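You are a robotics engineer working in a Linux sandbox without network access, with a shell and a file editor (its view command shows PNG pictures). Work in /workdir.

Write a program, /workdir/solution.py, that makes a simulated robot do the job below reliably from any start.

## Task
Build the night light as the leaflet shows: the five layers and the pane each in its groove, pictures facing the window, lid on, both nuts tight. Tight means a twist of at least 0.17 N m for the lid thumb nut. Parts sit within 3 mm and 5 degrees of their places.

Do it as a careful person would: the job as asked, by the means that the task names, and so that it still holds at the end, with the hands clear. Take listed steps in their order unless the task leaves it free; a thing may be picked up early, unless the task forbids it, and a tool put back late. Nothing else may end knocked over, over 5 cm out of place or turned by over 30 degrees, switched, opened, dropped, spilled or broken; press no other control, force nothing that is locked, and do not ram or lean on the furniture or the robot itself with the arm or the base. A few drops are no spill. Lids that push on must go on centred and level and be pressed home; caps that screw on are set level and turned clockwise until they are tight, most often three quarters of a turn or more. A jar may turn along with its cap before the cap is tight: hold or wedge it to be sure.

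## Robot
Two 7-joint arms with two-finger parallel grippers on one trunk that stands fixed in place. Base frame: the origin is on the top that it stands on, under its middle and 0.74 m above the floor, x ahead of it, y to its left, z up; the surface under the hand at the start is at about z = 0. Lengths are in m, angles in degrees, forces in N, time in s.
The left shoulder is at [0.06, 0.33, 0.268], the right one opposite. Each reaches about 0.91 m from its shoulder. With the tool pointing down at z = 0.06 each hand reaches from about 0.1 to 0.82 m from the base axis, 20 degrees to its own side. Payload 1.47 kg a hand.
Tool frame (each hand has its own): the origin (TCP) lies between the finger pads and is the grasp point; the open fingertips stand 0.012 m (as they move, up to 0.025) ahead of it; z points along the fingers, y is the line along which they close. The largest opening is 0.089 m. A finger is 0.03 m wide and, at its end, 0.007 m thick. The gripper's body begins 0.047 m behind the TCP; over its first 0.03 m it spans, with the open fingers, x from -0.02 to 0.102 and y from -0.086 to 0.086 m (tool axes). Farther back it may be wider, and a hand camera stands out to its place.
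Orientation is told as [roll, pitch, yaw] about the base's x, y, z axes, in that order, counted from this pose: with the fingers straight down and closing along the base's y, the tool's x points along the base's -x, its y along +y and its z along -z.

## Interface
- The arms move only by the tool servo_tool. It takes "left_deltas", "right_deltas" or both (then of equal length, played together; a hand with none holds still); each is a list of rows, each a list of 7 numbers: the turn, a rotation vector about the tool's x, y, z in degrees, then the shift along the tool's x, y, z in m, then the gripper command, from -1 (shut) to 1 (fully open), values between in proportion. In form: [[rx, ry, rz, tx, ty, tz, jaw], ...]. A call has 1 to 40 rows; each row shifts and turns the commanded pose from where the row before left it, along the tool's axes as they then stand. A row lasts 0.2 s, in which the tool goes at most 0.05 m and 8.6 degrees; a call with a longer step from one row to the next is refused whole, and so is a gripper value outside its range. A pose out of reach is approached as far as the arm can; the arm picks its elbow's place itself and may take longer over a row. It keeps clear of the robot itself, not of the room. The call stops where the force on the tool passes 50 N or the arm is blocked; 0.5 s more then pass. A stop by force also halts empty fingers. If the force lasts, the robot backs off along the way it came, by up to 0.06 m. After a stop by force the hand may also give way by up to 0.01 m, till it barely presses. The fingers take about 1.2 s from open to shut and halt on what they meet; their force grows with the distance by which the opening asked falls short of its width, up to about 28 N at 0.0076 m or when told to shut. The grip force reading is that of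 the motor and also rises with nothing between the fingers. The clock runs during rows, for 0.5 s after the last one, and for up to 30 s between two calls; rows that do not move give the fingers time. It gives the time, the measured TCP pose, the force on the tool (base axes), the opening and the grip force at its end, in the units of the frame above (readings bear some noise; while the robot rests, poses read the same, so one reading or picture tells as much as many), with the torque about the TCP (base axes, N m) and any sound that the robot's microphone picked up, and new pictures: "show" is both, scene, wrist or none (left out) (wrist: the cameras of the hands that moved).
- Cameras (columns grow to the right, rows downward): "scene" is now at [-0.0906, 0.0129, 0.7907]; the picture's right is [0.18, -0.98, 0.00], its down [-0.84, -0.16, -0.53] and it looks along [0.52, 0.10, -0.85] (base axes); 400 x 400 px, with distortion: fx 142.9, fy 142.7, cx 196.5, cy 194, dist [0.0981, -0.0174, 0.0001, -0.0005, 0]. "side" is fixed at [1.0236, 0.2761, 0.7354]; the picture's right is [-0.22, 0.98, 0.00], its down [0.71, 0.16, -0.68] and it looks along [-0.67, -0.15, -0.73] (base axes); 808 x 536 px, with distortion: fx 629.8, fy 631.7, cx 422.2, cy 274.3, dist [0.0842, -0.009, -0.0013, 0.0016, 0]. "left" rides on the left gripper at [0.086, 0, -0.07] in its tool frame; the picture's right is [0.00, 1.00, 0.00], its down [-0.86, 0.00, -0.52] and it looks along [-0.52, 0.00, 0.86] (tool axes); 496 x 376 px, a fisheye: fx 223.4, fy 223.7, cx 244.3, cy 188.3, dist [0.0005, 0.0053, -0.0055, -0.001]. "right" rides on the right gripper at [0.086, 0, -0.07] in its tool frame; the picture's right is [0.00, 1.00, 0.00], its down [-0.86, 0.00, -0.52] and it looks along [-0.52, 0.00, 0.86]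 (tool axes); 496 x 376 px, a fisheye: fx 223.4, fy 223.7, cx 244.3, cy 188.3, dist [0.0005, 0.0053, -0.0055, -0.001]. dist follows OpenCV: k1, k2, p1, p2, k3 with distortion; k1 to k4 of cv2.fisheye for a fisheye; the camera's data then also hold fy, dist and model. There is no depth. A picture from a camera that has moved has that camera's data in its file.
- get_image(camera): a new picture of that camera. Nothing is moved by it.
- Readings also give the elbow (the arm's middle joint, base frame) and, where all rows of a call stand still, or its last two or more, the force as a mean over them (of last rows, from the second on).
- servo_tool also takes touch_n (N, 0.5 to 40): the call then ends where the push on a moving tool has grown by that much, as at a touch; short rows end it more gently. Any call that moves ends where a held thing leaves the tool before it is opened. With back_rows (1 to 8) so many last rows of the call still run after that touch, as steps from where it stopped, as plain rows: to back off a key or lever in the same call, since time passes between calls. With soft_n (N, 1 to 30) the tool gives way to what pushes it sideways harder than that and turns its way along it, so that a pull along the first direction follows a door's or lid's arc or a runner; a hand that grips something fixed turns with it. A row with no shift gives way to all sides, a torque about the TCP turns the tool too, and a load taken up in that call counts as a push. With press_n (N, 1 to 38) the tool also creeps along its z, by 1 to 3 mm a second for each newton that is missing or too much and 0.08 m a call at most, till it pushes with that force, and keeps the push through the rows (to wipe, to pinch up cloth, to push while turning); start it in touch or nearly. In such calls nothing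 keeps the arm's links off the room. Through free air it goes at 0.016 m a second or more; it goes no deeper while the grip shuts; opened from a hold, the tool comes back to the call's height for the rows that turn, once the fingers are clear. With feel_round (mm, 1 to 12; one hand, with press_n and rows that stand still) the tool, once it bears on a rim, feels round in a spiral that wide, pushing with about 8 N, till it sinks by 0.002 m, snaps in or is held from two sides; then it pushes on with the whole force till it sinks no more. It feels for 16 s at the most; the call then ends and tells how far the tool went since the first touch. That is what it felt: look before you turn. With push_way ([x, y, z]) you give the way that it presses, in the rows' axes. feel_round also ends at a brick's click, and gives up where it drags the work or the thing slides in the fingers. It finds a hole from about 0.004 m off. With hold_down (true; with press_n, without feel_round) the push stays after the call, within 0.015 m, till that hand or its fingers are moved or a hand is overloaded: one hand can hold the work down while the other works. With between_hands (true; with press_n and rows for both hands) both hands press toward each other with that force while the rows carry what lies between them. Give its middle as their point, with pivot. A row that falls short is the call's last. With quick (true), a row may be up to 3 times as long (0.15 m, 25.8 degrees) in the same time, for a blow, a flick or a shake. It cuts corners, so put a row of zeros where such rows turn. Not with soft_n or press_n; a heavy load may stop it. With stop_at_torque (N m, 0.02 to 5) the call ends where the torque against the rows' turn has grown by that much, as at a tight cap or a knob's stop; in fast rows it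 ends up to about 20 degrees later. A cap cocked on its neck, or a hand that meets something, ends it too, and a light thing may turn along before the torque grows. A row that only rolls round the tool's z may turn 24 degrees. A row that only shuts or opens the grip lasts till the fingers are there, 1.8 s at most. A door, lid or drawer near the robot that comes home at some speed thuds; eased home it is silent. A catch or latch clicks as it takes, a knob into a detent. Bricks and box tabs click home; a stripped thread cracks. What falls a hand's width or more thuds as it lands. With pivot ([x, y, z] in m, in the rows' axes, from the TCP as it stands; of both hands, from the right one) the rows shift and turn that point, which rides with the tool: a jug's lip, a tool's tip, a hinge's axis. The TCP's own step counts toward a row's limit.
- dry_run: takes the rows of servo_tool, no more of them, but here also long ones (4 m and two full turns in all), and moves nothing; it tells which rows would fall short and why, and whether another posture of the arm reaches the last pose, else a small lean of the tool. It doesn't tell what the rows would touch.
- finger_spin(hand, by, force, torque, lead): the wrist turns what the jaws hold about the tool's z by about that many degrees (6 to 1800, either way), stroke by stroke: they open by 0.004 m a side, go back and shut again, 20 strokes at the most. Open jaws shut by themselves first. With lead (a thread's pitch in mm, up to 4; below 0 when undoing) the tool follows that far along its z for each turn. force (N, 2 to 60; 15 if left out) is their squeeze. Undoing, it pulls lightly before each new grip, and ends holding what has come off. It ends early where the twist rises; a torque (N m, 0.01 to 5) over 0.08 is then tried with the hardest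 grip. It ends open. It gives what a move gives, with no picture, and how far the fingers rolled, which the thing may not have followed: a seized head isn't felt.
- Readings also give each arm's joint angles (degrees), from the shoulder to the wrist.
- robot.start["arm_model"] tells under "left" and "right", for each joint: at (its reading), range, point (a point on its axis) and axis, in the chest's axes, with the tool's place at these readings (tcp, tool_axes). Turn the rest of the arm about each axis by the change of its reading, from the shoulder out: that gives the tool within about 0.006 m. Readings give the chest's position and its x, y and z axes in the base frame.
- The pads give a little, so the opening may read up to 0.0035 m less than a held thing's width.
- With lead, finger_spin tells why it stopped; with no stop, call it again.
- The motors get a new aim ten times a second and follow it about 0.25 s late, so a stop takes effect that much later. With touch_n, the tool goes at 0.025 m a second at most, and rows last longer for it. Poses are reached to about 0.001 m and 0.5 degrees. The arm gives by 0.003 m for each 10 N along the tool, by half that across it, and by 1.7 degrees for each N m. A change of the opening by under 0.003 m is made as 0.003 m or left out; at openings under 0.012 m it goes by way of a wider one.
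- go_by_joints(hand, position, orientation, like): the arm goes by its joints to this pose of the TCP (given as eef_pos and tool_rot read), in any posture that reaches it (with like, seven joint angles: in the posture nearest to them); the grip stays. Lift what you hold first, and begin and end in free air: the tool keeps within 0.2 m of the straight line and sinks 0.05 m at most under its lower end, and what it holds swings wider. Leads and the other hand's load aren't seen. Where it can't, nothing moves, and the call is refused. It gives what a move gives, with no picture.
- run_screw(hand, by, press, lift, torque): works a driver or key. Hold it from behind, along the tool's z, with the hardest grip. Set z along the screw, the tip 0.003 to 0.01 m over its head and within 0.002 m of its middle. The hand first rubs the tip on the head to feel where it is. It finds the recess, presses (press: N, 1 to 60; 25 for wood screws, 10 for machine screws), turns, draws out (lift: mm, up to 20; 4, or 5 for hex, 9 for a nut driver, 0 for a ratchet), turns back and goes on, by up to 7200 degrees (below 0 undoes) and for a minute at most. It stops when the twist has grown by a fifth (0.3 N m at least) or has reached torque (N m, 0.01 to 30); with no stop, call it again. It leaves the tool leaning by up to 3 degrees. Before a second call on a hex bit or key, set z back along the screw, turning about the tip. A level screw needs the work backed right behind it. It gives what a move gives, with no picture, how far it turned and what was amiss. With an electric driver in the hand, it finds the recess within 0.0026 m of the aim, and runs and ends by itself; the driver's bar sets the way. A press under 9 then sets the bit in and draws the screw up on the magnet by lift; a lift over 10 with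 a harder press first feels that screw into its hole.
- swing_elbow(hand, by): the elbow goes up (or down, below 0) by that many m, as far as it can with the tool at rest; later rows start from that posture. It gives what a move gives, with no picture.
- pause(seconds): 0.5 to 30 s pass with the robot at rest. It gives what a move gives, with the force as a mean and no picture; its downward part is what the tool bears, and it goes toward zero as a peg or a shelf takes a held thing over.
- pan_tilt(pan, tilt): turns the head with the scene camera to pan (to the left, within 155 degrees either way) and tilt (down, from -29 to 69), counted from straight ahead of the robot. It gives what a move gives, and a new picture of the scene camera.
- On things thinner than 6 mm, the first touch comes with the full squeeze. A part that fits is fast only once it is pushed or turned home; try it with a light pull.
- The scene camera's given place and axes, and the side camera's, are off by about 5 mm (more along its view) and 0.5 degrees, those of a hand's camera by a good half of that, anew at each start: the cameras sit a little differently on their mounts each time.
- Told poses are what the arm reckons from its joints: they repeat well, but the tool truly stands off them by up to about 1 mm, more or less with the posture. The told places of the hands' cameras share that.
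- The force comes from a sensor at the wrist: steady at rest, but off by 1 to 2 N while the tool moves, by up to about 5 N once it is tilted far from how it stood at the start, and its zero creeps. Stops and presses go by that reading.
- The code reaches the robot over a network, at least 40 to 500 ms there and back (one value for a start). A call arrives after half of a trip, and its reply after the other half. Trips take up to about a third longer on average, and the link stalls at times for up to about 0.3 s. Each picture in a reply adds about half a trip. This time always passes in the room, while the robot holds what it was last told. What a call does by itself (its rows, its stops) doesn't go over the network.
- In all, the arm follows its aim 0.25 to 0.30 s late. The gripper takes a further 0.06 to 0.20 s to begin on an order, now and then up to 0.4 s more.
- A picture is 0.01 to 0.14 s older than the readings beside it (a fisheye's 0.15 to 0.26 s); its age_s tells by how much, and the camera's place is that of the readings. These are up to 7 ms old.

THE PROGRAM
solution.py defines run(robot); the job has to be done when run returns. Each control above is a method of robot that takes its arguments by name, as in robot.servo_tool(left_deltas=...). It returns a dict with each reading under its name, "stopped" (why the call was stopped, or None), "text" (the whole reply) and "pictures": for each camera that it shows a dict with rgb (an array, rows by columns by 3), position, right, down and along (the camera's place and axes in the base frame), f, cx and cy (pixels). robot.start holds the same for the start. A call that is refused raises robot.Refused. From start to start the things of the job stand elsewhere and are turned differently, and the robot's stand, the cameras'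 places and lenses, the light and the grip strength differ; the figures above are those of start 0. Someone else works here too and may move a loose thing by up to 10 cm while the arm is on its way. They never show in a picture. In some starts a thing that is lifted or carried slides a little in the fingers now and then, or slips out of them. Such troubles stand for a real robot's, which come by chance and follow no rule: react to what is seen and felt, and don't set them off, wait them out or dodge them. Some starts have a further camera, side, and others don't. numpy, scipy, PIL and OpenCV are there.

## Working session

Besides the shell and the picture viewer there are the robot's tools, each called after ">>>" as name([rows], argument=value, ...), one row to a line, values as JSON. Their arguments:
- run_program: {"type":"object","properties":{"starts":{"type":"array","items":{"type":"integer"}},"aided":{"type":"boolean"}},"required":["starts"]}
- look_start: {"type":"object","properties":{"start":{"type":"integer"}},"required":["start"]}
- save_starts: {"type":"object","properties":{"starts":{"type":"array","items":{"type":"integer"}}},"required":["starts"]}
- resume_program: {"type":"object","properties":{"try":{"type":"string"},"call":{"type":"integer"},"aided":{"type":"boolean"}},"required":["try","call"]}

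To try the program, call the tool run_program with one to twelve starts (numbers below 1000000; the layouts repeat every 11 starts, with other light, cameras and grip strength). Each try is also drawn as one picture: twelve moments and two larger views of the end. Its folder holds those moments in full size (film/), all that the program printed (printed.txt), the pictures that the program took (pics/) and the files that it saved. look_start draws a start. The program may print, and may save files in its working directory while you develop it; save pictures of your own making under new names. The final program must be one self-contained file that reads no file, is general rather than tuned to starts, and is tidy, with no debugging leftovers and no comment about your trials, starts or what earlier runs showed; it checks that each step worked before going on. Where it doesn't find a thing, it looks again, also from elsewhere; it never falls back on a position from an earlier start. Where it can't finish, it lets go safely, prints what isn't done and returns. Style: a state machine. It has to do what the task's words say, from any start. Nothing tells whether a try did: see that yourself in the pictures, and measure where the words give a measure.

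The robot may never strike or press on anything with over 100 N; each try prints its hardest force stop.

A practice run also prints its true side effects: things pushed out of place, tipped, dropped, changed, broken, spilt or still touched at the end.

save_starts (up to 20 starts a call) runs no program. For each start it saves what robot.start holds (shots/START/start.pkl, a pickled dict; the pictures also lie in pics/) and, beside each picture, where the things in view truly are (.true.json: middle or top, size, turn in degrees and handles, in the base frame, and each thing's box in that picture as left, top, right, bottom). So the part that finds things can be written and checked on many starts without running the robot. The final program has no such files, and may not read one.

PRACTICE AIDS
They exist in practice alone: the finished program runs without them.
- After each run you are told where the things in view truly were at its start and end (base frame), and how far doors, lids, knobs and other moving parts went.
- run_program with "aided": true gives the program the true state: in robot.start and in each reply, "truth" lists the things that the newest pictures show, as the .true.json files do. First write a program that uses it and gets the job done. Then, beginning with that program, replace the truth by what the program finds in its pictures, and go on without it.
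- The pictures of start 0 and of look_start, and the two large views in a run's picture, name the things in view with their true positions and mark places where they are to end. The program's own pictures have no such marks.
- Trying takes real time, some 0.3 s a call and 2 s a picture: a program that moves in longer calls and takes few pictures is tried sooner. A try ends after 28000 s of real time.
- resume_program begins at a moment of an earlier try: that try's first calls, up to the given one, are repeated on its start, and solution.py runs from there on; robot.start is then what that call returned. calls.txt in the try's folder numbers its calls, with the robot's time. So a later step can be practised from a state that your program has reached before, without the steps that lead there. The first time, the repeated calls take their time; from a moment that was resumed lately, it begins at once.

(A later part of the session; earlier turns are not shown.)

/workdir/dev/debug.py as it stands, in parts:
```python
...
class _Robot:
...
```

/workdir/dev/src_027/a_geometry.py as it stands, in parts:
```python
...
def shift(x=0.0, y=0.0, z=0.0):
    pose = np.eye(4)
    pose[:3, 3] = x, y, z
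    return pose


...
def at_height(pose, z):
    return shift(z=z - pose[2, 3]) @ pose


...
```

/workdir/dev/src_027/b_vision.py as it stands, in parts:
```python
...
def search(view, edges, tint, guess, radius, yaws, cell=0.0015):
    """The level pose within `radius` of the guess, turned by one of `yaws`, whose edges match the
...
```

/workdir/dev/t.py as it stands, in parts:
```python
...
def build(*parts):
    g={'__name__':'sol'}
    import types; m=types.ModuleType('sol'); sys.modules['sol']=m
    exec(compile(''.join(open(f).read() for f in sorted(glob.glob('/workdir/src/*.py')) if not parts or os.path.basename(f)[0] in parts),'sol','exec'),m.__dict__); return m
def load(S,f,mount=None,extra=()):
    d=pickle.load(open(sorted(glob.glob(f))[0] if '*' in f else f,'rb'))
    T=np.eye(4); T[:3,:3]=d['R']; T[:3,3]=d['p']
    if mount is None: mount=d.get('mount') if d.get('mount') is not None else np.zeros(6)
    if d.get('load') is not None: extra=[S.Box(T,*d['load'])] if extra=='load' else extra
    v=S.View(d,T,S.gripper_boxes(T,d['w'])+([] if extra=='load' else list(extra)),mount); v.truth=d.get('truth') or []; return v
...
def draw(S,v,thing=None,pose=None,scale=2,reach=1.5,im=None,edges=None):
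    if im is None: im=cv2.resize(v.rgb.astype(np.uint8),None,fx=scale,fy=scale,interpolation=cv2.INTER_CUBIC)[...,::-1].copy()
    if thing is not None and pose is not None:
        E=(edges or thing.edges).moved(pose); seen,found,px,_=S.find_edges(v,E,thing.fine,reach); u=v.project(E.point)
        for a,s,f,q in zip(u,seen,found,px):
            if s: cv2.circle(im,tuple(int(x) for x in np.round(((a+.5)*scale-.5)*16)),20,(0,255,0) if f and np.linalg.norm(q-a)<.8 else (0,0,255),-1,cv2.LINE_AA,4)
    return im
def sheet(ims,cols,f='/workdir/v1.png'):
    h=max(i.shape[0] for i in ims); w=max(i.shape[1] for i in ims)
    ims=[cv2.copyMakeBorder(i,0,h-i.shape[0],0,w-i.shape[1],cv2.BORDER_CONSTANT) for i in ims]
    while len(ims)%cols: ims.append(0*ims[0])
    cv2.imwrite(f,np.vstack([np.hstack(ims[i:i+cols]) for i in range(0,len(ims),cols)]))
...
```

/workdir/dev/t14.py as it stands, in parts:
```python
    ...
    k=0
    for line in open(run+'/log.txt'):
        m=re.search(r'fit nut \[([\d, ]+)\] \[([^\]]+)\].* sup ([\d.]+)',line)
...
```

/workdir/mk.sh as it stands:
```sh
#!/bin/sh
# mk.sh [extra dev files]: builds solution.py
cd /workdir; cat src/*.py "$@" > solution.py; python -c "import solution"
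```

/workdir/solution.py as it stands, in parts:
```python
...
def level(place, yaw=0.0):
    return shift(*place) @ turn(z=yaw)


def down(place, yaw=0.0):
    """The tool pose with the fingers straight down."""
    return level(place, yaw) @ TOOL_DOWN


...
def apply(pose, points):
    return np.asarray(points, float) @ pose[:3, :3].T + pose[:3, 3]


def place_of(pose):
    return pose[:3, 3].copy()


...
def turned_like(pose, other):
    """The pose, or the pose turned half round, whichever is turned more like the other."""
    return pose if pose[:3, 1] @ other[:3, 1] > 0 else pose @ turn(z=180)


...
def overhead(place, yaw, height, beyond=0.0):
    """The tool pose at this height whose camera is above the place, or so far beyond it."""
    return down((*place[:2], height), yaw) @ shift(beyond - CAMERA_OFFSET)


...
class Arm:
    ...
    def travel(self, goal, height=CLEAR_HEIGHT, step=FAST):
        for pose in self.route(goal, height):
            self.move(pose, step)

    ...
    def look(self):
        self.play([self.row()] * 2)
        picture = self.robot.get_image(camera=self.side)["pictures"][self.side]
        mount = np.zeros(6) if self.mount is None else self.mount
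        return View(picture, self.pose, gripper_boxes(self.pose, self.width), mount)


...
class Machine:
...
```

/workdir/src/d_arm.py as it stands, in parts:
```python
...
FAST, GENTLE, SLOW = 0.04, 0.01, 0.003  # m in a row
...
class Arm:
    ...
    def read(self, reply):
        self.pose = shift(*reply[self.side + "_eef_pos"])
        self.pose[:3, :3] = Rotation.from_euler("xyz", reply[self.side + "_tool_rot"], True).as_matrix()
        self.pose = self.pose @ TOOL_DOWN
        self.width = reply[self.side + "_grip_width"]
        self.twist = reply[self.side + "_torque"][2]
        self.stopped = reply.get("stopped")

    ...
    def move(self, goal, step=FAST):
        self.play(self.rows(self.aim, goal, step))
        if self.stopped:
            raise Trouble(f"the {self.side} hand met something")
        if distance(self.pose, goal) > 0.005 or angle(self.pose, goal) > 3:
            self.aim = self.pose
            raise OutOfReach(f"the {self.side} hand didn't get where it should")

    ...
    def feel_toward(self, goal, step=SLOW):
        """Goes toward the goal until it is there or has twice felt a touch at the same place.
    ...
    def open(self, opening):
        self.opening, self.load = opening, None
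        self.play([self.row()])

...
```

```bash
cd /workdir; grep -H -B2 "slipped" runs/*/log.txt | grep -v "^--" | grep -v "TROUBLE" | sed 's/runs\///; s/\/log.txt//' | cut -c1-135; cat > dev/slides.py <<'E'
import re,glob
for f in sorted(glob.glob('/workdir/runs/02[2-9]*/log.txt')):
    L=open(f).read().split('\n'); last={}; out=[]
    for i,l in enumerate(L):
        m=re.search(r'TRUTH (.*?) \(([^)]*)\) (\S+) (\S+)',l)
        if m: last[m.group(1)]=([float(x) for x in m.group(2).split(',')],m.group(4))
        m=re.search(r'look \d+ left \[\s*(\S+)\s+(\S+)\s+(\S+)\s*\]',l)
        if m and 220<float(m.group(3))<235:
            for k,(c,t) in last.items():
                if 0.14<c[2]<0.19 and ('layer' in k or 'pane' in k):
                    d=float(m.group(3))-c[2]*1000-56.3-(-6.5 if 0 else 0)
                    if abs(d+6.5)>1.6 and abs(d)>1.6 or t!='0': out.append((k[:6],round(d,1),t,round(c[0]*1000-float(m.group(1)),1)))
    if out: print(f[14:-8],out)
E
python dev/slides.py
```

```text
019_start3- 391.3 #314     stop [0.2684, 0.2373, 0.0718] [-0.1, -0.2, 0.1] F [0.5, 0.6, -0.1] [-0.09, 0.09, 0.02] w 0.0 J7 -93.6 stoppe
019_start3- 391.3 #314       TRUTH nut (0.27, 0.237, 0.013) 1
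022_start4- 136.2 #116     stop [0.6696, 0.2108, 0.251] [-0.2, -0.1, 180.0] F [0.0, 0.2, 0.3] [-0.02, 0.0, 0.0] w 0.0 J7 -2.1 stopped i
022_start4- 136.2 #116       TRUTH forest layer (0.668, 0.211, 0.054) -180.0 0
025_start1- 647.3 #427     grip [ 0.64  0.   13.31] [0. 0. 0.]
025_start1- 648.7 #428     stop [0.2003, 0.1403, 0.0732] [0.0, -0.1, 0.1] F [-0.2, -0.2, 0.2] [0.05, -0.03, 0.0] w 0.0 J7 -89.3 stopped
025_start4- 325.8 #250     stop [0.2048, 0.1025, 0.1055] [0.1, -0.1, 9.3] F [-0.4, 0.0, -0.4] [-0.03, -0.07, 0.02] w 0.0 J7 -111.0 stop
025_start4- 325.8 #250       TRUTH lamp lid (0.205, 0.102, 0.03) -171.0 0
026_start33- 438.9 #286     stop [0.1843, 0.0774, 0.1093] [0.2, 0.0, -12.5] F [-0.1, -0.2, -0.3] [0.03, -0.02, 0.0] w 0.0092 J7 -93.6 s
026_start33- 438.9 #286       TRUTH lamp lid (0.183, 0.08, 0.03) 168.0 0
026_start35- 148.8 #107     stop [0.6691, 0.2099, 0.1523] [0.1, 0.0, 179.6] F [-0.2, -0.5, -0.2] [0.06, -0.02, 0.0] w 0.0 J7 -11.8 stop
026_start35- 148.8 #107       TRUTH forest layer (0.671, 0.21, 0.054) 180.0 0
027_start41- 315.6 #248     stop [0.1909, 0.0856, 0.1662] [0.2, 0.1, -12.2] F [0.1, 0.6, 0.2] [-0.08, 0.02, -0.01] w 0.0 J7 -97.2 stopp
027_start41- 315.6 #248       TRUTH lamp lid (0.192, 0.085, 0.03) 167.0 0
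027_start47- 250.9 #162     stop [0.6692, 0.1765, 0.1775] [0.1, 0.1, -178.9] F [-0.5, 0.5, -0.4] [-0.05, -0.07, 0.0] w 0.0 J7 -3.2 stop
027_start47- 250.9 #162       TRUTH meadow layer (0.67, 0.222, 0.018) -179.0 90
027_start49- 584.0 #367     stop [0.2363, 0.1708, 0.1508] [0.1, -0.2, 0.0] F [-0.2, -0.2, -0.1] [0.03, -0.03, -0.01] w 0.0 J7 -96.9 hea
027_start49- 584.0 #367       TRUTH nut (0.183, 0.091, 0.018) 87
027_start51- 111.0 #87     stop [0.6704, 0.0206, 0.1618] [-0.2, 0.3, -179.6] F [0.2, -0.2, 0.7] [0.02, 0.03, -0.01] w 0.0 J7 19.8 stopp
027_start51- 111.0 #87       TRUTH mountain layer (0.668, 0.02, 0.054) 180.0 0
027_start51- 198.4 #152     stop [0.6702, 0.0587, 0.1626] [0.3, 0.1, -179.8] F [0.5, -0.6, 0.5] [0.08, 0.1, 0.0] w 0.0 J7 15.4 stopped 
027_start51- 198.4 #152       TRUTH cottage layer (0.672, 0.055, 0.054) -180.0 4
027_start51- 209.3 #163     grip [0.34 0.   6.3 ] [-0.  0.  0.]
027_start51- 210.7 #164     stop [0.6722, 0.0588, 0.1536] [0.0, 0.2, -179.8] F [0.8, 0.0, 0.9] [0.0, 0.13, 0.0] w 0.0 J7 16.0 stopped i
029_start100- 159.0 #119     stop [0.6648, 0.2154, 0.1588] [0.0, 0.1, -179.0] F [0.2, 0.0, 0.2] [0.0, 0.04, 0.0] w 0.0 J7 -3.2 stopped 
029_start100- 159.0 #119       TRUTH forest layer (0.665, 0.214, 0.054) -179.0 0
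029_start107- 138.5 #95     stop [0.6601, 0.0174, 0.1585] [0.2, 0.2, -175.7] F [0.1, 0.3, 0.5] [-0.02, 0.0, 0.01] w 0.0 J7 21.5 stopped
029_start107- 138.5 #95       TRUTH mountain layer (0.661, 0.02, 0.054) -176.0 4
029_start108- 148.9 #120     stop [0.6703, 0.0205, 0.156] [0.1, 0.1, 179.9] F [0.0, 0.2, -0.1] [-0.03, 0.0, -0.01] w 0.0 J7 20.0 stoppe
029_start108- 148.9 #120       TRUTH mountain layer (0.671, 0.02, 0.054) 180.0 1
022_start1 [('sky la', -10.1, '0', -2.2), ('night ', -1.9, '0', 0.8), ('night ', -1.9, '0', 0.8)]
022_start2 [('night ', -1.7, '0', -0.1)]
022_start4 [('night ', -2.0, '0', 0.9), ('night ', 4.0, '0', 1.2), ('night ', -2.4, '0', 0.4), ('night ', -2.1, '0', 0.4), ('night ', -2.1, '0', 0.7)]
022_start6 [('night ', -2.2, '0', 0.5), ('night ', -1.6, '0', -0.1), ('night ', -2.0, '0', 1.5)]
022_start7 [('sky la', 12.5, '0', -8.9), ('sky la', 12.1, '0', -9.0), ('night ', -1.7, '0', 1.8), ('night ', -1.6, '0', 1.2), ('night ', -1.8, '0', 1.8), ('night ', -2.0, '0', 0.0), ('night ', -2.3, '0', 0.3), ('night ', -1.7, '0', 0.5)]
025_start4 [('forest', 0.7, '1', 0.8), ('night ', 6.6, '0', 1.1)]
025_start6 [('forest', -0.1, '1', 0.6)]
025_start7 [('forest', 0.5, '1', -1.0)]
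026_start35 [('sky la', 1.6, '0', 0.0), ('mounta', 6.0, '0', 0.0), ('forest', 2.3, '0', 1.4), ('night ', 1.6, '0', 0.5)]
027_start41 [('sky la', 6.2, '0', 0.5)]
027_start43 [('mounta', 1.2, '1', 0.6)]
027_start45 [('sky la', 0.3, '1', 0.1)]
027_start46 [('sky la', 2.0, '0', 0.2), ('mounta', 1.8, '0', 0.8), ('cottag', 1.8, '0', 0.7)]
027_start49 [('night ', 2.6, '1', -0.3)]
029_start107 [('sky la', 9.4, '0', 0.7), ('sky la', 9.2, '0', 1.1)]
029_start44 [('night ', -6.6, '5', 2.6), ('night ', -6.1, '5', 2.7)]
```

```bash
cd /workdir/dev; cat > u1.py <<'E'
from t import *
S=build('a','b','c')
ims=[]
for f in ['029_start107/v013','029_start107/v012','029_start44/v035','029_start44/v034']:
    v=load(S,'/workdir/runs/'+f+'.pkl'); im=draw(S,v,scale=2)
    ims.append(im[:,330:660])
sheet(ims,4)
E
python u1.py
```

```text
(no output)
```

View /workdir/v1.png

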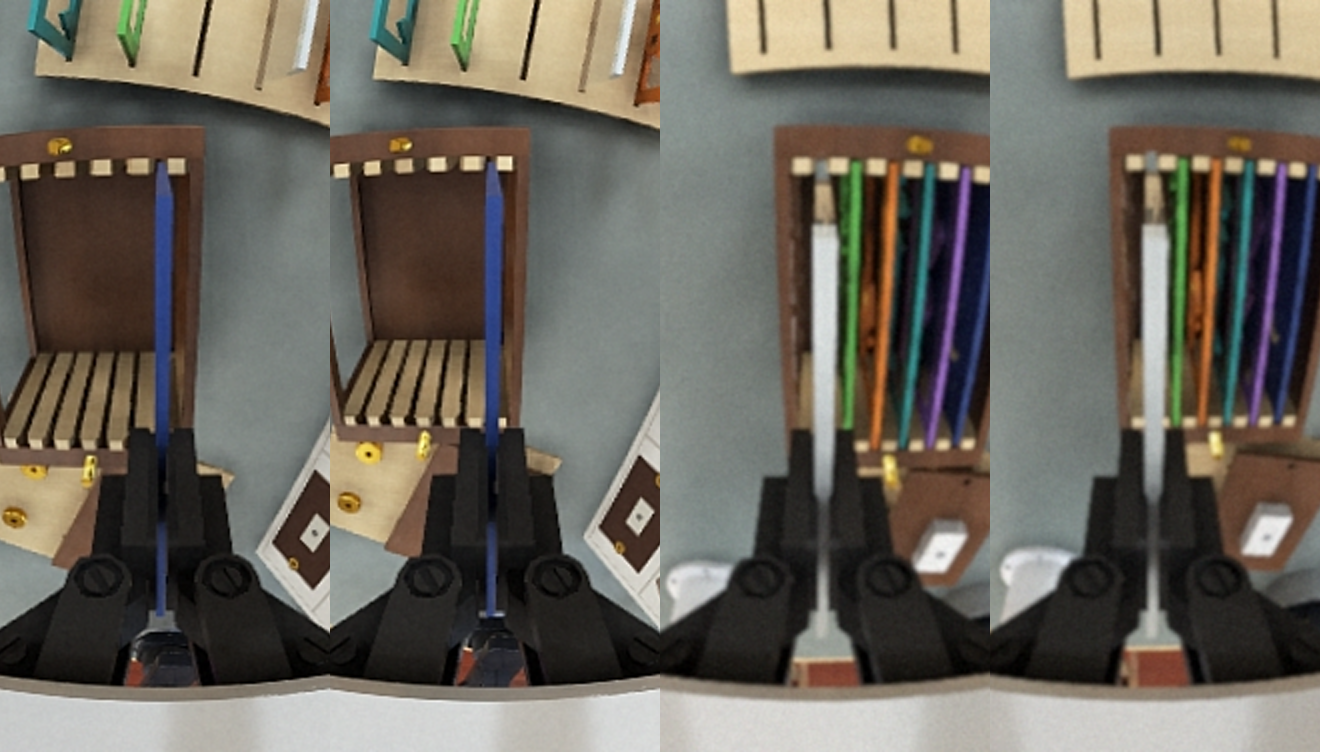

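```bash
cd /workdir; for r in 029_start118 029_start102 029_start103 029_start104 029_start107 029_start108 027_start47 029_start44 027_start49; do echo $r; grep -E "fit (case|lid) \[[0-9]+, " runs/$r/log.txt | sed 's/.*\] \[/[/' | tail -2; grep DROP runs/$r/printed.txt | tail -1; done; cat shots/0/pics/*side*.true.json | python -c "
import json,sys
d=json.load(sys.stdin)
for t in (d if isinstance(d,list) else d.get('things',d)): print({k:v for k,v in t.items() if k in('name','centre','size','yaw','top')})"
```

```text
029_start118
[446.6 155.2   0. ] y13.3 r[0. 0.] sup 0.80 [ 1.01 -1.98 -0.52 -0.21 -0.11 -0.42]
DROP mountain layer 64 ([0.665, -0.051, 0.01], -177.0, 99) call 87
029_start102
[462.  128.2   0. ] y18.3 r[0. 0.] sup 0.81 [ 0.99  0.28  2.   -0.32 -0.14 -0.09]
DROP forest layer 29 ([0.669, 0.197, 0.06], -179.0, 30) call 112
029_start103
[453.3 132.6   0. ] y-29.8 r[0. 0.] sup 0.77 [ 0.1   1.66  0.45 -0.46 -0.12 -0.06]
DROP meadow layer 64 ([0.675, 0.162, 0.018], 179.0, 90) call 175
029_start104
[449.4 145.5   0. ] y13.0 r[0. 0.] sup 0.85 [ 3.51 -1.03  6.25 -0.52 -0.06 -0.  ]
DROP pane 85 ([0.657, 0.14, 0.018], 179.0, 90) call 199
029_start107
[445.7 155.4   0. ] y13.1 r[0. 0.] sup 0.84 [-0.6   0.34  1.35 -0.37  0.11 -0.18]
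DROP pane 40 ([0.648, 0.146, 0.018], -176.0, 90) call 242
029_start108
[450.5 111.1   0. ] y-24.9 r[0. 0.] sup 0.69 [ 2.84  0.73  3.55  0.07 -0.03 -0.27]
DROP meadow layer 56 ([0.671, 0.134, 0.045], 180.0, 53) call 243
027_start47
[461.9 128.    0. ] y18.4 r[0. 0.] sup 0.81 [ 1.43  0.8  -0.2  -0.16  0.18  0.02]
[462.3 128.2   0. ] y18.5 r[0. 0.] sup 0.85 [ 2.15 -0.91 -0.01 -0.16  0.02 -0.16]
029_start44
[457.1 146.2   0. ] y-2.6 r[0. 0.] sup 0.76 [-0.51  0.28  0.93 -0.33  0.03  0.05]
[457.  145.9   0. ] y-2.6 r[0. 0.] sup 0.90 [ 0.61 -0.6  -6.04 -0.51 -0.14 -0.09]
DROP pane 86 ([0.671, 0.097, 0.059], 180.0, 5) call 194
027_start49
[448.5 146.    0. ] y13.0 r[0. 0.] sup 0.86 [ 3.    3.14  1.51 -0.44 -0.15 -0.18]
[449.1 146.1   0. ] y13.2 r[0. 0.] sup 0.84 [ 0.99 -3.22  2.54 -0.23  0.4   0.17]
{'name': 'night light case', 'centre': [0.457, 0.146, 0.066], 'size': [0.176, 0.112, 0.132], 'yaw': 177.0}
{'name': 'sky layer', 'centre': [0.67, 0.134, 0.054], 'size': [0.146, 0.003, 0.099], 'yaw': -180.0}
{'name': 'mountain layer', 'centre': [0.67, 0.02, 0.054], 'size': [0.146, 0.003, 0.099], 'yaw': -180.0}
{'name': 'forest layer', 'centre': [0.67, 0.21, 0.054], 'size': [0.146, 0.003, 0.099], 'yaw': -180.0}
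{'name': 'cottage layer', 'centre': [0.67, 0.058, 0.054], 'size': [0.146, 0.003, 0.099], 'yaw': -180.0}
{'name': 'meadow layer', 'centre': [0.67, 0.172, 0.054], 'size': [0.146, 0.003, 0.099], 'yaw': -180.0}
{'name': 'night light pane', 'centre': [0.67, 0.096, 0.054], 'size': [0.146, 0.003, 0.099], 'yaw': -180.0}
{'name': 'lamp lid', 'centre': [0.184, 0.079, 0.03], 'size': [0.176, 0.112, 0.028], 'yaw': 168.0}
{'name': 'lid thumb nut', 'centre': [0.246, 0.178, 0.013], 'size': [0.025, 0.025, 0.013], 'yaw': 78.0}
{'name': 'lid thumb nut', 'centre': [0.168, 0.195, 0.013], 'size': [0.025, 0.025, 0.013], 'yaw': 78.0}
{'name': 'night light leaflet', 'centre': [0.458, -0.155, 0.133], 'size': [0.42, 0.193, 0.265], 'yaw': 172.0}
{'name': 'lamp lid board', 'centre': [0.193, 0.123, 0.008], 'size': [0.2, 0.21, 0.016], 'yaw': 168.0}
```

```bash
cd /workdir; cat > dev/res.py <<'E'
"""res.py RUN CALL extra.py : builds solution.py = src + debug + a restore() of the machine's state from RUN's log + extra"""
import re,sys,subprocess
run,call=sys.argv[1],int(sys.argv[2]); L=[]
def lines(run):
    try: return [l for l in open('/workdir/runs/%s/log.txt'%run) if re.match(r'\s*\S+ #\d+ ',l)]
    except FileNotFoundError: return []
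L=[l for l in lines(run) if int(re.search(r'#(\d+)',l).group(1))<=call]
num=lambda s:[float(x) for x in s.split()]
mounts={}; side='left'; case=None; hold=None; step=0; state=None; lid=False; pose=None
for l in L:
    m=re.search(r'look \d+ (\w+)',l)
    if m: side=m.group(1)
    m=re.search(r'fit (case|lid) \[([\d, ]+)\] \[([^\]]*)\] y(\S+) r.*sup (\S+) (?:\[([^\]]*)\])?',l)
    if m:
        p=num(m.group(3))
        if m.group(6): mounts[side]=num(m.group(6))
        if float(m.group(5))>0.6 and (m.group(1)=='case' or p[2]>100): case=(p[0]/1000,p[1]/1000,float(m.group(4)))
    if re.search(r'#\d+ \S.* NEXT',l): step+=1; hold=None
    m=re.search(r'#\d+ \S.* (PICK|FIND|AIM)$',l.strip())
    if m: state=m.group(1)
    m=re.search(r'felt True \[([^\]]*)\] y(\S+)',l)
    if m and state=='PICK' and hold is None: hold=[x/1000 for x in num(m.group(1))]+[float(m.group(2))]
    m=re.search(r'fit sky layer \[\d+\] \[[^\]]*\] y(\S+)',l)
src=f'''
def restore(robot):
    r = _Robot(robot); m = Machine(r); b = m.bench; del m.steps[:{step}]; b.lid_on = {step>6}
    for side, mount in {mounts}.items(): b.arms[side].mount = np.array(mount)
    b.case = level(({case[0]}, {case[1]}, 0), {case[2]}); b.plates_front = np.eye(4); s = m.steps[0]
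    b.arm = b.arms[s.side]; b.arm.opening = b.arm.width
    hold = {hold}
    s.hold = down(hold[:3], hold[3]); s.pose = s.home = turned_like(level(apply(s.hold, (0, 0, s.HOLD_HEIGHT)), hold[3]), b.plates_front)
    return r, m, b, s, b.arm
'''
open('/tmp/restore.py','w').write(src); print(step,mounts,case,hold)
subprocess.run(['/workdir/mk.sh','dev/debug.py','/tmp/restore.py',*sys.argv[3:]])
E
cat > dev/e20.py <<'E'

def run(robot):
    r, m, b, s, arm = restore(robot)
    arm.open(0.0)
    for y, z in ((0, 0.24), (0.1, 0.2), (-0.1, 0.2)):
        arm.travel(overhead(place_of(s.pose) + (0, y, 0), 180, z, 0.04)); arm.look()
    print([(t['centre'], t['yaw'], t['tilt']) for t in r.reply['truth'] if t['name'].endswith(s.name)])
E
python dev/res.py 029_start118 87 dev/e20.py; grep -n "plates_front\|fit sky" runs/029_start118/log.txt | head -5
```

```text
1 {'left': [1.01, -1.98, -0.52, -0.21, -0.11, -0.42]} (0.4465, 0.15519999999999998, 13.3) [0.6607000000000001, 0.0167, 0.10909999999999999, -175.9]
36:  50.9 #39     fit sky layer [2] [175.8  75.1 103. ] y53.0 r[0. 0.] sup 0.02 
37:  50.9 #39     fit sky layer [1] [650.4 130.7 103. ] y4.5 r[0. 0.] sup 0.92 
40:  60.8 #43     fit sky layer [9] [652.2 130.6 103. ] y4.3 r[0. 0.] sup 1.00 
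57:  89.3 #63     fit sky layer [13] [454.9 117.7 221.6] y13.0 r[0.1 0.1] sup 0.89 
69: 101.5 #70     fit sky layer [14] [455.7 118.3 112.2] y13.3 r[0. 0.] sup 0.97 
```

>>> resume_program(try="029_start118", call=87, aided=true)

```text
start 118: the program ran to its end; ended at 138 s after 10 calls; force stops 0; side effects: none; picture: runs/030_start118/film.png
truly, at the start (base frame, m): night light case middle [0.446, 0.155, 0.066], turned -167.0 degrees; sky layer middle [0.652, 0.13, 0.054], turned -176.0 degrees; mountain layer middle [0.661, 0.017, 0.054], turned -176.0 degrees; forest layer middle [0.646, 0.206, 0.054], turned -176.0 degrees; cottage layer middle [0.658, 0.055, 0.054], turned -176.0 degrees; meadow layer middle [0.649, 0.168, 0.054], turned -176.0 degrees; night light pane middle [0.655, 0.093, 0.054], turned -176.0 degrees; lamp lid middle [0.192, 0.085, 0.03], turned 168.0 degrees; lid thumb nut middle [0.255, 0.184, 0.013], turned 78.0 degrees; lid thumb nut middle [0.177, 0.201, 0.013], turned 78.0 degrees; night light leaflet middle [0.381, -0.151, 0.133], turned -179.0 degrees; lamp lid board middle [0.202, 0.129, 0.008], turned 168.0 degrees; layer rack middle [0.653, 0.112, 0.008], turned -176.0 degrees
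truly, at the end (base frame, m): night light case middle [0.446, 0.155, 0.066], turned -167.0 degrees; sky layer middle [0.455, 0.118, 0.062], turned -167.0 degrees; mountain layer middle [0.665, -0.051, 0.01], turned -177.0 degrees; forest layer middle [0.646, 0.206, 0.054], turned -176.0 degrees; cottage layer middle [0.658, 0.055, 0.054], turned -176.0 degrees; meadow layer middle [0.649, 0.168, 0.054], turned -176.0 degrees; night light pane middle [0.655, 0.093, 0.054], turned -176.0 degrees; lamp lid middle [0.192, 0.085, 0.03], turned 168.0 degrees; lid thumb nut middle [0.255, 0.184, 0.013], turned 78.0 degrees; lid thumb nut middle [0.177, 0.201, 0.013], turned 78.0 degrees; night light leaflet middle [0.381, -0.151, 0.133], turned -179.0 degrees; layer rack middle [0.653, 0.112, 0.008], turned -176.0 degrees; yellow t-shirt middle [0.846, -0.152, 0.023], its own corners (two of the hem, then the upper outer ends) [[0.935, -0.133, 0.002], [0.865, -0.074, 0.015], [0.791, -0.065, 0.011], [0.881, -0.254, 0.001]], the middle of its top edge [0.739, -0.12, 0.014], 24% lying open
[([0.665, -0.051, 0.01], -177.0, 99)]
```

```bash
cd /workdir; python dev/res.py 029_start104 199 dev/e20.py
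```

```text
5 {'left': [3.51, -1.03, 6.25, -0.52, -0.06, -0.0]} (0.4497, 0.1451, 13.0) [0.6703, 0.09459999999999999, 0.10990000000000001, 179.8]
```

>>> resume_program(try="029_start104", call=199, aided=true)

```text
start 104: the program ran to its end; ended at 278 s after 10 calls; force stops 0; side effects: none; picture: runs/031_start104/film.png
truly, at the start (base frame, m): night light case middle [0.449, 0.146, 0.066], turned -167.0 degrees; sky layer middle [0.67, 0.134, 0.054], turned -180.0 degrees; mountain layer middle [0.67, 0.02, 0.054], turned -180.0 degrees; forest layer middle [0.67, 0.21, 0.054], turned -180.0 degrees; cottage layer middle [0.67, 0.058, 0.054], turned -180.0 degrees; meadow layer middle [0.67, 0.172, 0.054], turned -180.0 degrees; night light pane middle [0.67, 0.096, 0.054], turned -180.0 degrees; lamp lid middle [0.18, 0.068, 0.03], turned 171.0 degrees; lid thumb nut middle [0.236, 0.17, 0.013], turned 81.0 degrees; lid thumb nut middle [0.157, 0.182, 0.013], turned 81.0 degrees; night light leaflet middle [0.495, -0.162, 0.133], turned 171.0 degrees; lamp lid board middle [0.187, 0.112, 0.008], turned 171.0 degrees; layer rack middle [0.67, 0.115, 0.008], turned -180.0 degrees
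truly, at the end (base frame, m): night light case middle [0.449, 0.146, 0.066], turned -167.0 degrees; sky layer middle [0.458, 0.11, 0.062], turned -167.0 degrees; mountain layer middle [0.454, 0.124, 0.062], turned -167.0 degrees; forest layer middle [0.451, 0.139, 0.062], turned -167.0 degrees; cottage layer middle [0.448, 0.154, 0.062], turned -167.0 degrees; meadow layer middle [0.444, 0.168, 0.062], turned -167.0 degrees; night light pane middle [0.657, 0.14, 0.018], turned 179.0 degrees; lamp lid middle [0.18, 0.068, 0.03], turned 171.0 degrees; lid thumb nut middle [0.236, 0.17, 0.013], turned 81.0 degrees; lid thumb nut middle [0.157, 0.182, 0.013], turned 81.0 degrees; night light leaflet middle [0.495, -0.162, 0.133], turned 171.0 degrees; layer rack middle [0.67, 0.115, 0.008], turned 180.0 degrees; yellow t-shirt middle [0.846, -0.152, 0.023], its own corners (two of the hem, then the upper outer ends) [[0.935, -0.133, 0.002], [0.865, -0.074, 0.015], [0.791, -0.065, 0.011], [0.881, -0.254, 0.001]], the middle of its top edge [0.739, -0.12, 0.014], 24% lying open
[([0.657, 0.14, 0.018], 179.0, 90)]
```

```bash
cd /workdir; python dev/res.py 029_start102 112 dev/e20.py
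```

```text
2 {'left': [0.99, 0.28, 2.0, -0.32, -0.14, -0.09]} (0.462, 0.12830000000000003, 18.3) [0.6677000000000001, 0.21380000000000002, 0.1105, -179.1]
```

>>> resume_program(try="029_start102", call=112, aided=true)

```text
start 102: the program ran to its end; ended at 172 s after 10 calls; force stops 0; side effects: none; picture: runs/032_start102/film.png
truly, at the start (base frame, m): night light case middle [0.462, 0.128, 0.066], turned -162.0 degrees; sky layer middle [0.67, 0.138, 0.054], turned -179.0 degrees; mountain layer middle [0.672, 0.024, 0.054], turned -179.0 degrees; forest layer middle [0.668, 0.214, 0.054], turned -179.0 degrees; cottage layer middle [0.671, 0.062, 0.054], turned -179.0 degrees; meadow layer middle [0.669, 0.176, 0.054], turned -179.0 degrees; night light pane middle [0.671, 0.1, 0.054], turned -179.0 degrees; lamp lid middle [0.24, 0.124, 0.03], turned -174.0 degrees; lid thumb nut middle [0.268, 0.238, 0.013], turned 96.0 degrees; lid thumb nut middle [0.189, 0.229, 0.013], turned 96.0 degrees; night light leaflet middle [0.422, -0.156, 0.133], turned -175.0 degrees; lamp lid board middle [0.235, 0.169, 0.008], turned -174.0 degrees
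truly, at the end (base frame, m): night light case middle [0.462, 0.128, 0.066], turned -162.0 degrees; sky layer middle [0.475, 0.093, 0.062], turned -162.0 degrees; mountain layer middle [0.47, 0.108, 0.062], turned -162.0 degrees; forest layer middle [0.669, 0.197, 0.06], turned -179.0 degrees; cottage layer middle [0.671, 0.062, 0.054], turned -179.0 degrees; meadow layer middle [0.669, 0.173, 0.054], turned -179.0 degrees; night light pane middle [0.671, 0.1, 0.054], turned -179.0 degrees; lamp lid middle [0.24, 0.124, 0.03], turned -174.0 degrees; lid thumb nut middle [0.268, 0.238, 0.013], turned 96.0 degrees; lid thumb nut middle [0.189, 0.229, 0.013], turned 96.0 degrees; layer rack middle [0.67, 0.119, 0.008], turned -179.0 degrees; night light leaflet middle [0.422, -0.156, 0.133], turned -175.0 degrees; yellow t-shirt middle [0.846, -0.152, 0.023], its own corners (two of the hem, then the upper outer ends) [[0.935, -0.133, 0.002], [0.865, -0.074, 0.015], [0.791, -0.065, 0.011], [0.881, -0.254, 0.001]], the middle of its top edge [0.739, -0.12, 0.014], 24% lying open; lamp lid board middle [0.235, 0.169, 0.008], turned -174.0 degrees
[([0.669, 0.197, 0.06], -179.0, 30)]
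```

```bash
cd /workdir; python dev/res.py 029_start103 175 dev/e20.py
```

```text
4 {'left': [0.1, 1.66, 0.45, -0.46, -0.12, -0.06]} (0.45330000000000004, 0.1323, -29.9) [0.6702, 0.1729, 0.11009999999999999, -179.9]
```

>>> resume_program(try="029_start103", call=175, aided=true)

```text
start 103: the program ran to its end; ended at 295 s after 10 calls; force stops 0; side effects: none; picture: runs/033_start103/film.png
truly, at the start (base frame, m): night light case middle [0.453, 0.132, 0.066], turned 150.0 degrees; sky layer middle [0.67, 0.134, 0.054], turned -180.0 degrees; mountain layer middle [0.67, 0.02, 0.054], turned -180.0 degrees; forest layer middle [0.67, 0.21, 0.054], turned -180.0 degrees; cottage layer middle [0.67, 0.058, 0.054], turned -180.0 degrees; meadow layer middle [0.67, 0.172, 0.054], turned -180.0 degrees; night light pane middle [0.67, 0.096, 0.054], turned -180.0 degrees; lamp lid middle [0.206, 0.102, 0.03], turned -171.0 degrees; lid thumb nut middle [0.228, 0.217, 0.013], turned 99.0 degrees; lid thumb nut middle [0.149, 0.204, 0.013], turned 99.0 degrees; night light leaflet middle [0.423, -0.164, 0.133], turned -179.0 degrees; lamp lid board middle [0.199, 0.147, 0.008], turned -171.0 degrees
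truly, at the end (base frame, m): night light case middle [0.453, 0.132, 0.066], turned 150.0 degrees; sky layer middle [0.435, 0.099, 0.062], turned 150.0 degrees; mountain layer middle [0.442, 0.112, 0.062], turned 150.0 degrees; forest layer middle [0.449, 0.125, 0.062], turned 150.0 degrees; cottage layer middle [0.457, 0.139, 0.062], turned 150.0 degrees; meadow layer middle [0.675, 0.162, 0.018], turned 179.0 degrees; night light pane middle [0.67, 0.097, 0.054], turned -180.0 degrees; lamp lid middle [0.206, 0.102, 0.03], turned -171.0 degrees; lid thumb nut middle [0.228, 0.217, 0.013], turned 99.0 degrees; lid thumb nut middle [0.149, 0.204, 0.013], turned 99.0 degrees; layer rack middle [0.67, 0.115, 0.008], turned -180.0 degrees; night light leaflet middle [0.423, -0.164, 0.133], turned -179.0 degrees; yellow t-shirt middle [0.846, -0.152, 0.023], its own corners (two of the hem, then the upper outer ends) [[0.935, -0.133, 0.002], [0.865, -0.074, 0.015], [0.791, -0.065, 0.011], [0.881, -0.254, 0.001]], the middle of its top edge [0.739, -0.12, 0.014], 24% lying open
[([0.675, 0.162, 0.018], 179.0, 90)]
```

```bash
cd /workdir/dev; cat > u2.py <<'E'
from t import *
S=build('a','b','c')
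ims=[]
for r in ['030_start118','031_start104','032_start102','033_start103']:
    for k in (1,2,3):
        v=load(S,'/workdir/runs/%s/v%03d.pkl'%(r,k)); im=draw(S,v,scale=1)
        ims.append(im[:270])
sheet(ims,3)
E
python u2.py
```

```text
(no output)
```

View /workdir/v1.png

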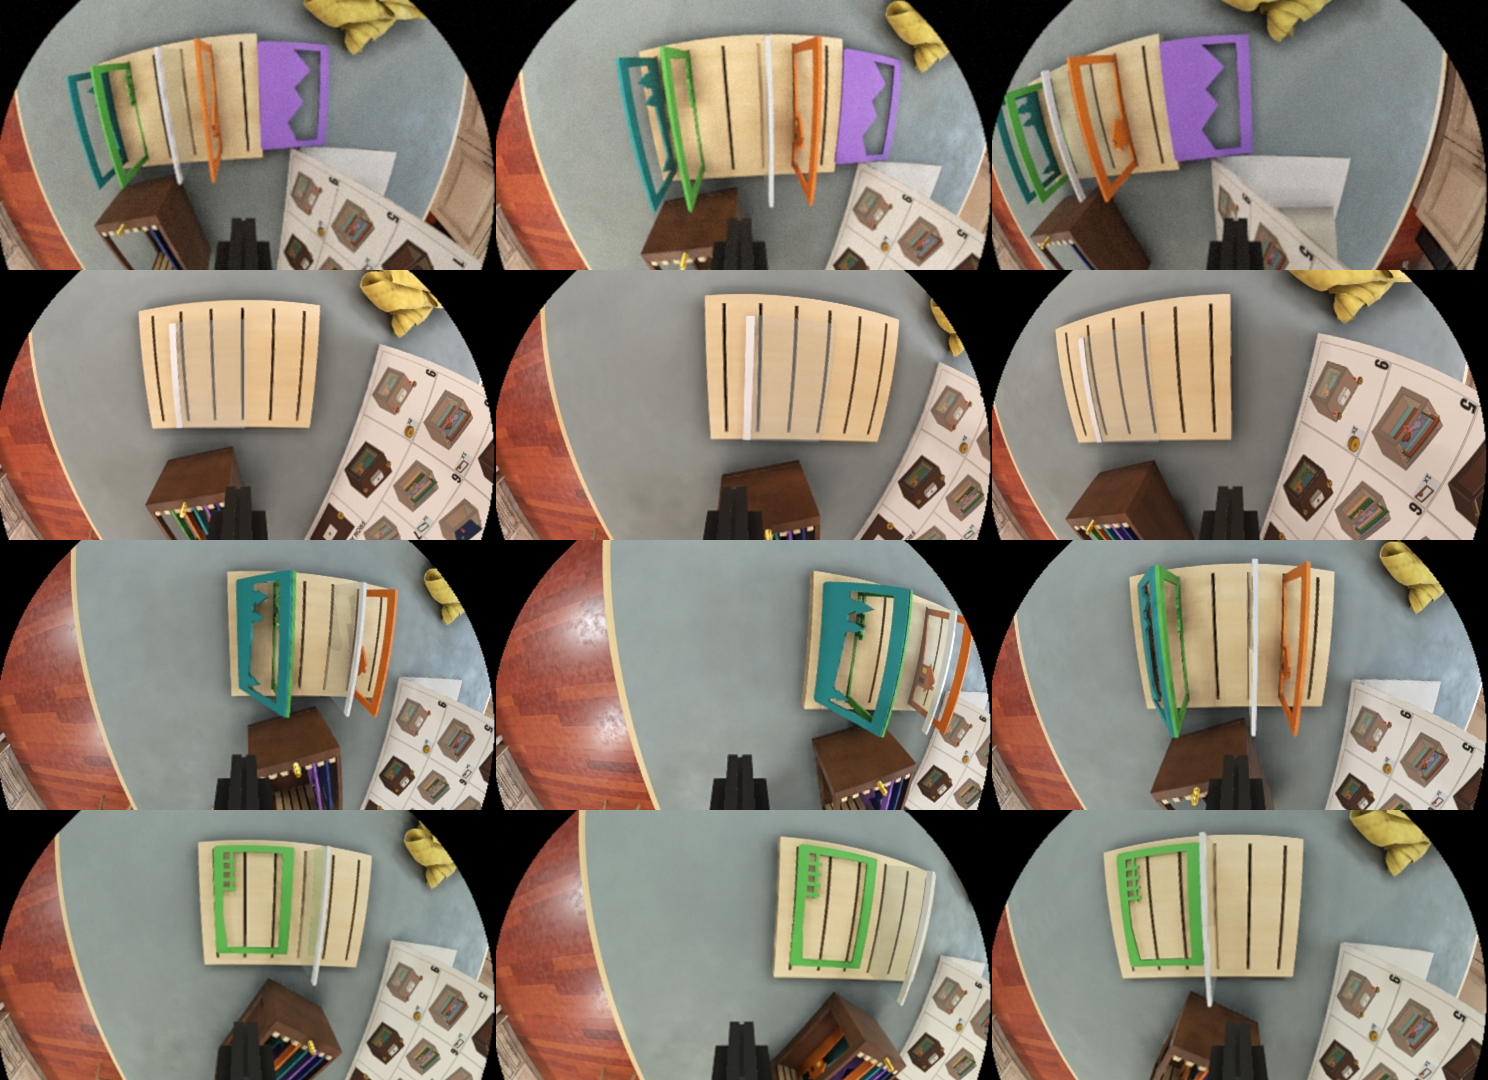

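```bash
cd /workdir; cat >> dev/debug.py <<'E'
def _tell(r, tag, arm, *names):
    print(tag, 'w %.1f' % (arm.width * 1000), np.round(place_of(arm.pose) * 1000), 'F', r.reply[arm.side + '_force'], [(t['name'][:6], t['centre'], t['yaw'], t['tilt']) for t in r.reply['truth'] if any(n in t['name'] for n in names)])
E
cat > dev/e21.py <<'E'

def run(robot):
    r, m, b, s, arm = restore(robot)
    T = lambda tag: _tell(r, tag, arm, 'forest', 'meadow')
    arm.open(0.034)
    hold = down((0.669, 0.175, 0.112), 181)
    arm.travel(shift(z=0.03) @ hold); arm.look(); T('above')
    arm.feel_toward(hold); T('down')
    arm.open(0.0); T('shut'); arm.look()
    arm.move(shift(z=0.009) @ arm.aim, SLOW); T('lifted'); arm.look()
    arm.open(arm.width + 0.004); T('eased')
    arm.open(0.024); T('open'); arm.look()
    arm.move(at_height(hold, 0.1295), SLOW); T('raised')
    arm.open(0.0); T('shut'); arm.look()
    arm.move(shift(z=0.02) @ arm.aim, SLOW); T('lifted'); arm.look()
E
python dev/res.py 029_start102 112 dev/e21.py
```

```text
2 {'left': [0.99, 0.28, 2.0, -0.32, -0.14, -0.09]} (0.462, 0.12830000000000003, 18.3) [0.6677000000000001, 0.21380000000000002, 0.1105, -179.1]
```

>>> resume_program(try="029_start102", call=112, aided=true)

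```text
start 102: the program crashed; ended at 168 s after 5 calls; force stops 0; side effects: none; picture: runs/034_start102/film.png
truly, at the start (base frame, m): night light case middle [0.462, 0.128, 0.066], turned -162.0 degrees; sky layer middle [0.67, 0.138, 0.054], turned -179.0 degrees; mountain layer middle [0.672, 0.024, 0.054], turned -179.0 degrees; forest layer middle [0.668, 0.214, 0.054], turned -179.0 degrees; cottage layer middle [0.671, 0.062, 0.054], turned -179.0 degrees; meadow layer middle [0.669, 0.176, 0.054], turned -179.0 degrees; night light pane middle [0.671, 0.1, 0.054], turned -179.0 degrees; lamp lid middle [0.24, 0.124, 0.03], turned -174.0 degrees; lid thumb nut middle [0.268, 0.238, 0.013], turned 96.0 degrees; lid thumb nut middle [0.189, 0.229, 0.013], turned 96.0 degrees; night light leaflet middle [0.422, -0.156, 0.133], turned -175.0 degrees; lamp lid board middle [0.235, 0.169, 0.008], turned -174.0 degrees
truly, at the end (base frame, m): night light case middle [0.462, 0.128, 0.066], turned -162.0 degrees; sky layer middle [0.475, 0.093, 0.062], turned -162.0 degrees; mountain layer middle [0.47, 0.108, 0.062], turned -162.0 degrees; forest layer middle [0.669, 0.197, 0.06], turned -179.0 degrees; cottage layer middle [0.671, 0.062, 0.054], turned -179.0 degrees; meadow layer middle [0.669, 0.173, 0.054], turned -179.0 degrees; night light pane middle [0.671, 0.1, 0.054], turned -179.0 degrees; lamp lid middle [0.24, 0.124, 0.03], turned -174.0 degrees; lid thumb nut middle [0.268, 0.238, 0.013], turned 96.0 degrees; lid thumb nut middle [0.189, 0.229, 0.013], turned 96.0 degrees; layer rack middle [0.67, 0.119, 0.008], turned -179.0 degrees; night light leaflet middle [0.422, -0.156, 0.133], turned -175.0 degrees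; yellow t-shirt middle [0.846, -0.152, 0.023], its own corners (two of the hem, then the upper outer ends) [[0.935, -0.133, 0.002], [0.865, -0.074, 0.015], [0.791, -0.065, 0.011], [0.881, -0.254, 0.001]], the middle of its top edge [0.739, -0.12, 0.014], 24% lying open
Traceback (most recent call last):
  File "solution.py", line 1316, in run
    arm.travel(shift(z=0.03) @ hold); arm.look(); T('above')
                                                  ~^^^^^^^^^
  File "solution.py", line 1313, in <lambda>
    T = lambda tag: _tell(r, tag, arm, 'forest', 'meadow')
                    ~~~~~^^^^^^^^^^^^^^^^^^^^^^^^^^^^^^^^^
  File "solution.py", line 1300, in _tell
    print(tag, 'w %.1f' % (arm.width * 1000), np.round(place_of(arm.pose) * 1000), 'F', r.reply[arm.side + '_force'], [(t['name'][:6], t['centre'], t['yaw'], t['tilt']) for t in r.reply['truth'] if any(n in t['name'] for n in names)])
                                                                                        ~~~~~~~^^^^^^^^^^^^^^^^^^^^^
KeyError: 'left_force'
```

```bash
cd /workdir; sed -i "s/r.reply\[arm.side + '_force'\], \[(t/r.reply.get(arm.side + '_force'), [(t/" dev/debug.py; python dev/res.py 029_start102 112 dev/e21.py
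```

```text
2 {'left': [0.99, 0.28, 2.0, -0.32, -0.14, -0.09]} (0.462, 0.12830000000000003, 18.3) [0.6677000000000001, 0.21380000000000002, 0.1105, -179.1]
```

>>> resume_program(try="029_start102", call=112, aided=true)

```text
start 102: the program ran to its end; ended at 194 s after 23 calls; force stops 0; side effects: light forest is still touched; picture: runs/035_start102/film.png
truly, at the start (base frame, m): night light case middle [0.462, 0.128, 0.066], turned -162.0 degrees; sky layer middle [0.67, 0.138, 0.054], turned -179.0 degrees; mountain layer middle [0.672, 0.024, 0.054], turned -179.0 degrees; forest layer middle [0.668, 0.214, 0.054], turned -179.0 degrees; cottage layer middle [0.671, 0.062, 0.054], turned -179.0 degrees; meadow layer middle [0.669, 0.176, 0.054], turned -179.0 degrees; night light pane middle [0.671, 0.1, 0.054], turned -179.0 degrees; lamp lid middle [0.24, 0.124, 0.03], turned -174.0 degrees; lid thumb nut middle [0.268, 0.238, 0.013], turned 96.0 degrees; lid thumb nut middle [0.189, 0.229, 0.013], turned 96.0 degrees; night light leaflet middle [0.422, -0.156, 0.133], turned -175.0 degrees; lamp lid board middle [0.235, 0.169, 0.008], turned -174.0 degrees
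truly, at the end (base frame, m): night light case middle [0.462, 0.128, 0.066], turned -162.0 degrees; sky layer middle [0.475, 0.093, 0.062], turned -162.0 degrees; mountain layer middle [0.47, 0.108, 0.062], turned -162.0 degrees; forest layer middle [0.67, 0.175, 0.086], turned -179.0 degrees; cottage layer middle [0.671, 0.06, 0.054], turned -179.0 degrees; meadow layer middle [0.67, 0.171, 0.054], turned -179.0 degrees; night light pane middle [0.67, 0.098, 0.054], turned -179.0 degrees; lamp lid middle [0.24, 0.124, 0.03], turned -174.0 degrees; lid thumb nut middle [0.268, 0.238, 0.013], turned 96.0 degrees; lid thumb nut middle [0.189, 0.229, 0.013], turned 96.0 degrees; layer rack middle [0.67, 0.117, 0.008], turned -179.0 degrees; night light leaflet middle [0.422, -0.156, 0.133], turned -175.0 degrees; yellow t-shirt middle [0.846, -0.152, 0.023], its own corners (two of the hem, then the upper outer ends) [[0.935, -0.133, 0.002], [0.865, -0.074, 0.015], [0.791, -0.065, 0.011], [0.881, -0.254, 0.001]], the middle of its top edge [0.739, -0.12, 0.014], 24% lying open
above w 33.6 [669. 175. 142.] F None [('forest', [0.669, 0.197, 0.06], -179.0, 30), ('meadow', [0.669, 0.173, 0.054], -179.0, 4)]
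down w 33.6 [669. 175. 113.] F [0.1, 0.1, 0.0] [('forest', [0.669, 0.197, 0.06], -179.0, 30), ('meadow', [0.669, 0.173, 0.054], -179.0, 4)]
shut w 10.2 [669. 176. 113.] F [0.6, 2.4, 1.6] [('forest', [0.67, 0.194, 0.061], -179.0, 23), ('meadow', [0.67, 0.174, 0.055], -179.0, 2)]
lifted w 6.1 [669. 175. 122.] F [-0.5, -1.2, -1.0] [('forest', [0.67, 0.177, 0.068], -179.0, 0), ('meadow', [0.67, 0.174, 0.063], -179.0, 0)]
eased w 9.6 [669. 176. 122.] F [-0.3, 0.4, 0.0] [('forest', [0.67, 0.178, 0.066], -179.0, 0), ('meadow', [0.67, 0.174, 0.054], -179.0, 0)]
open w 23.7 [669. 175. 122.] F [-0.4, 0.6, -0.1] [('forest', [0.67, 0.178, 0.066], -179.0, 0), ('meadow', [0.67, 0.174, 0.054], -179.0, 0)]
raised w 23.7 [669. 175. 130.] F [-0.7, 0.0, -0.2] [('forest', [0.67, 0.178, 0.066], -179.0, 0), ('meadow', [0.67, 0.174, 0.054], -179.0, 0)]
shut w 2.9 [669. 175. 130.] F [-0.7, -0.2, -0.1] [('forest', [0.67, 0.176, 0.066], -179.0, 1), ('meadow', [0.67, 0.171, 0.054], -179.0, 4)]
lifted w 2.9 [668. 175. 151.] F [-0.6, 0.4, -0.1] [('forest', [0.67, 0.176, 0.086], -179.0, 0), ('meadow', [0.67, 0.171, 0.054], -179.0, 4)]
```

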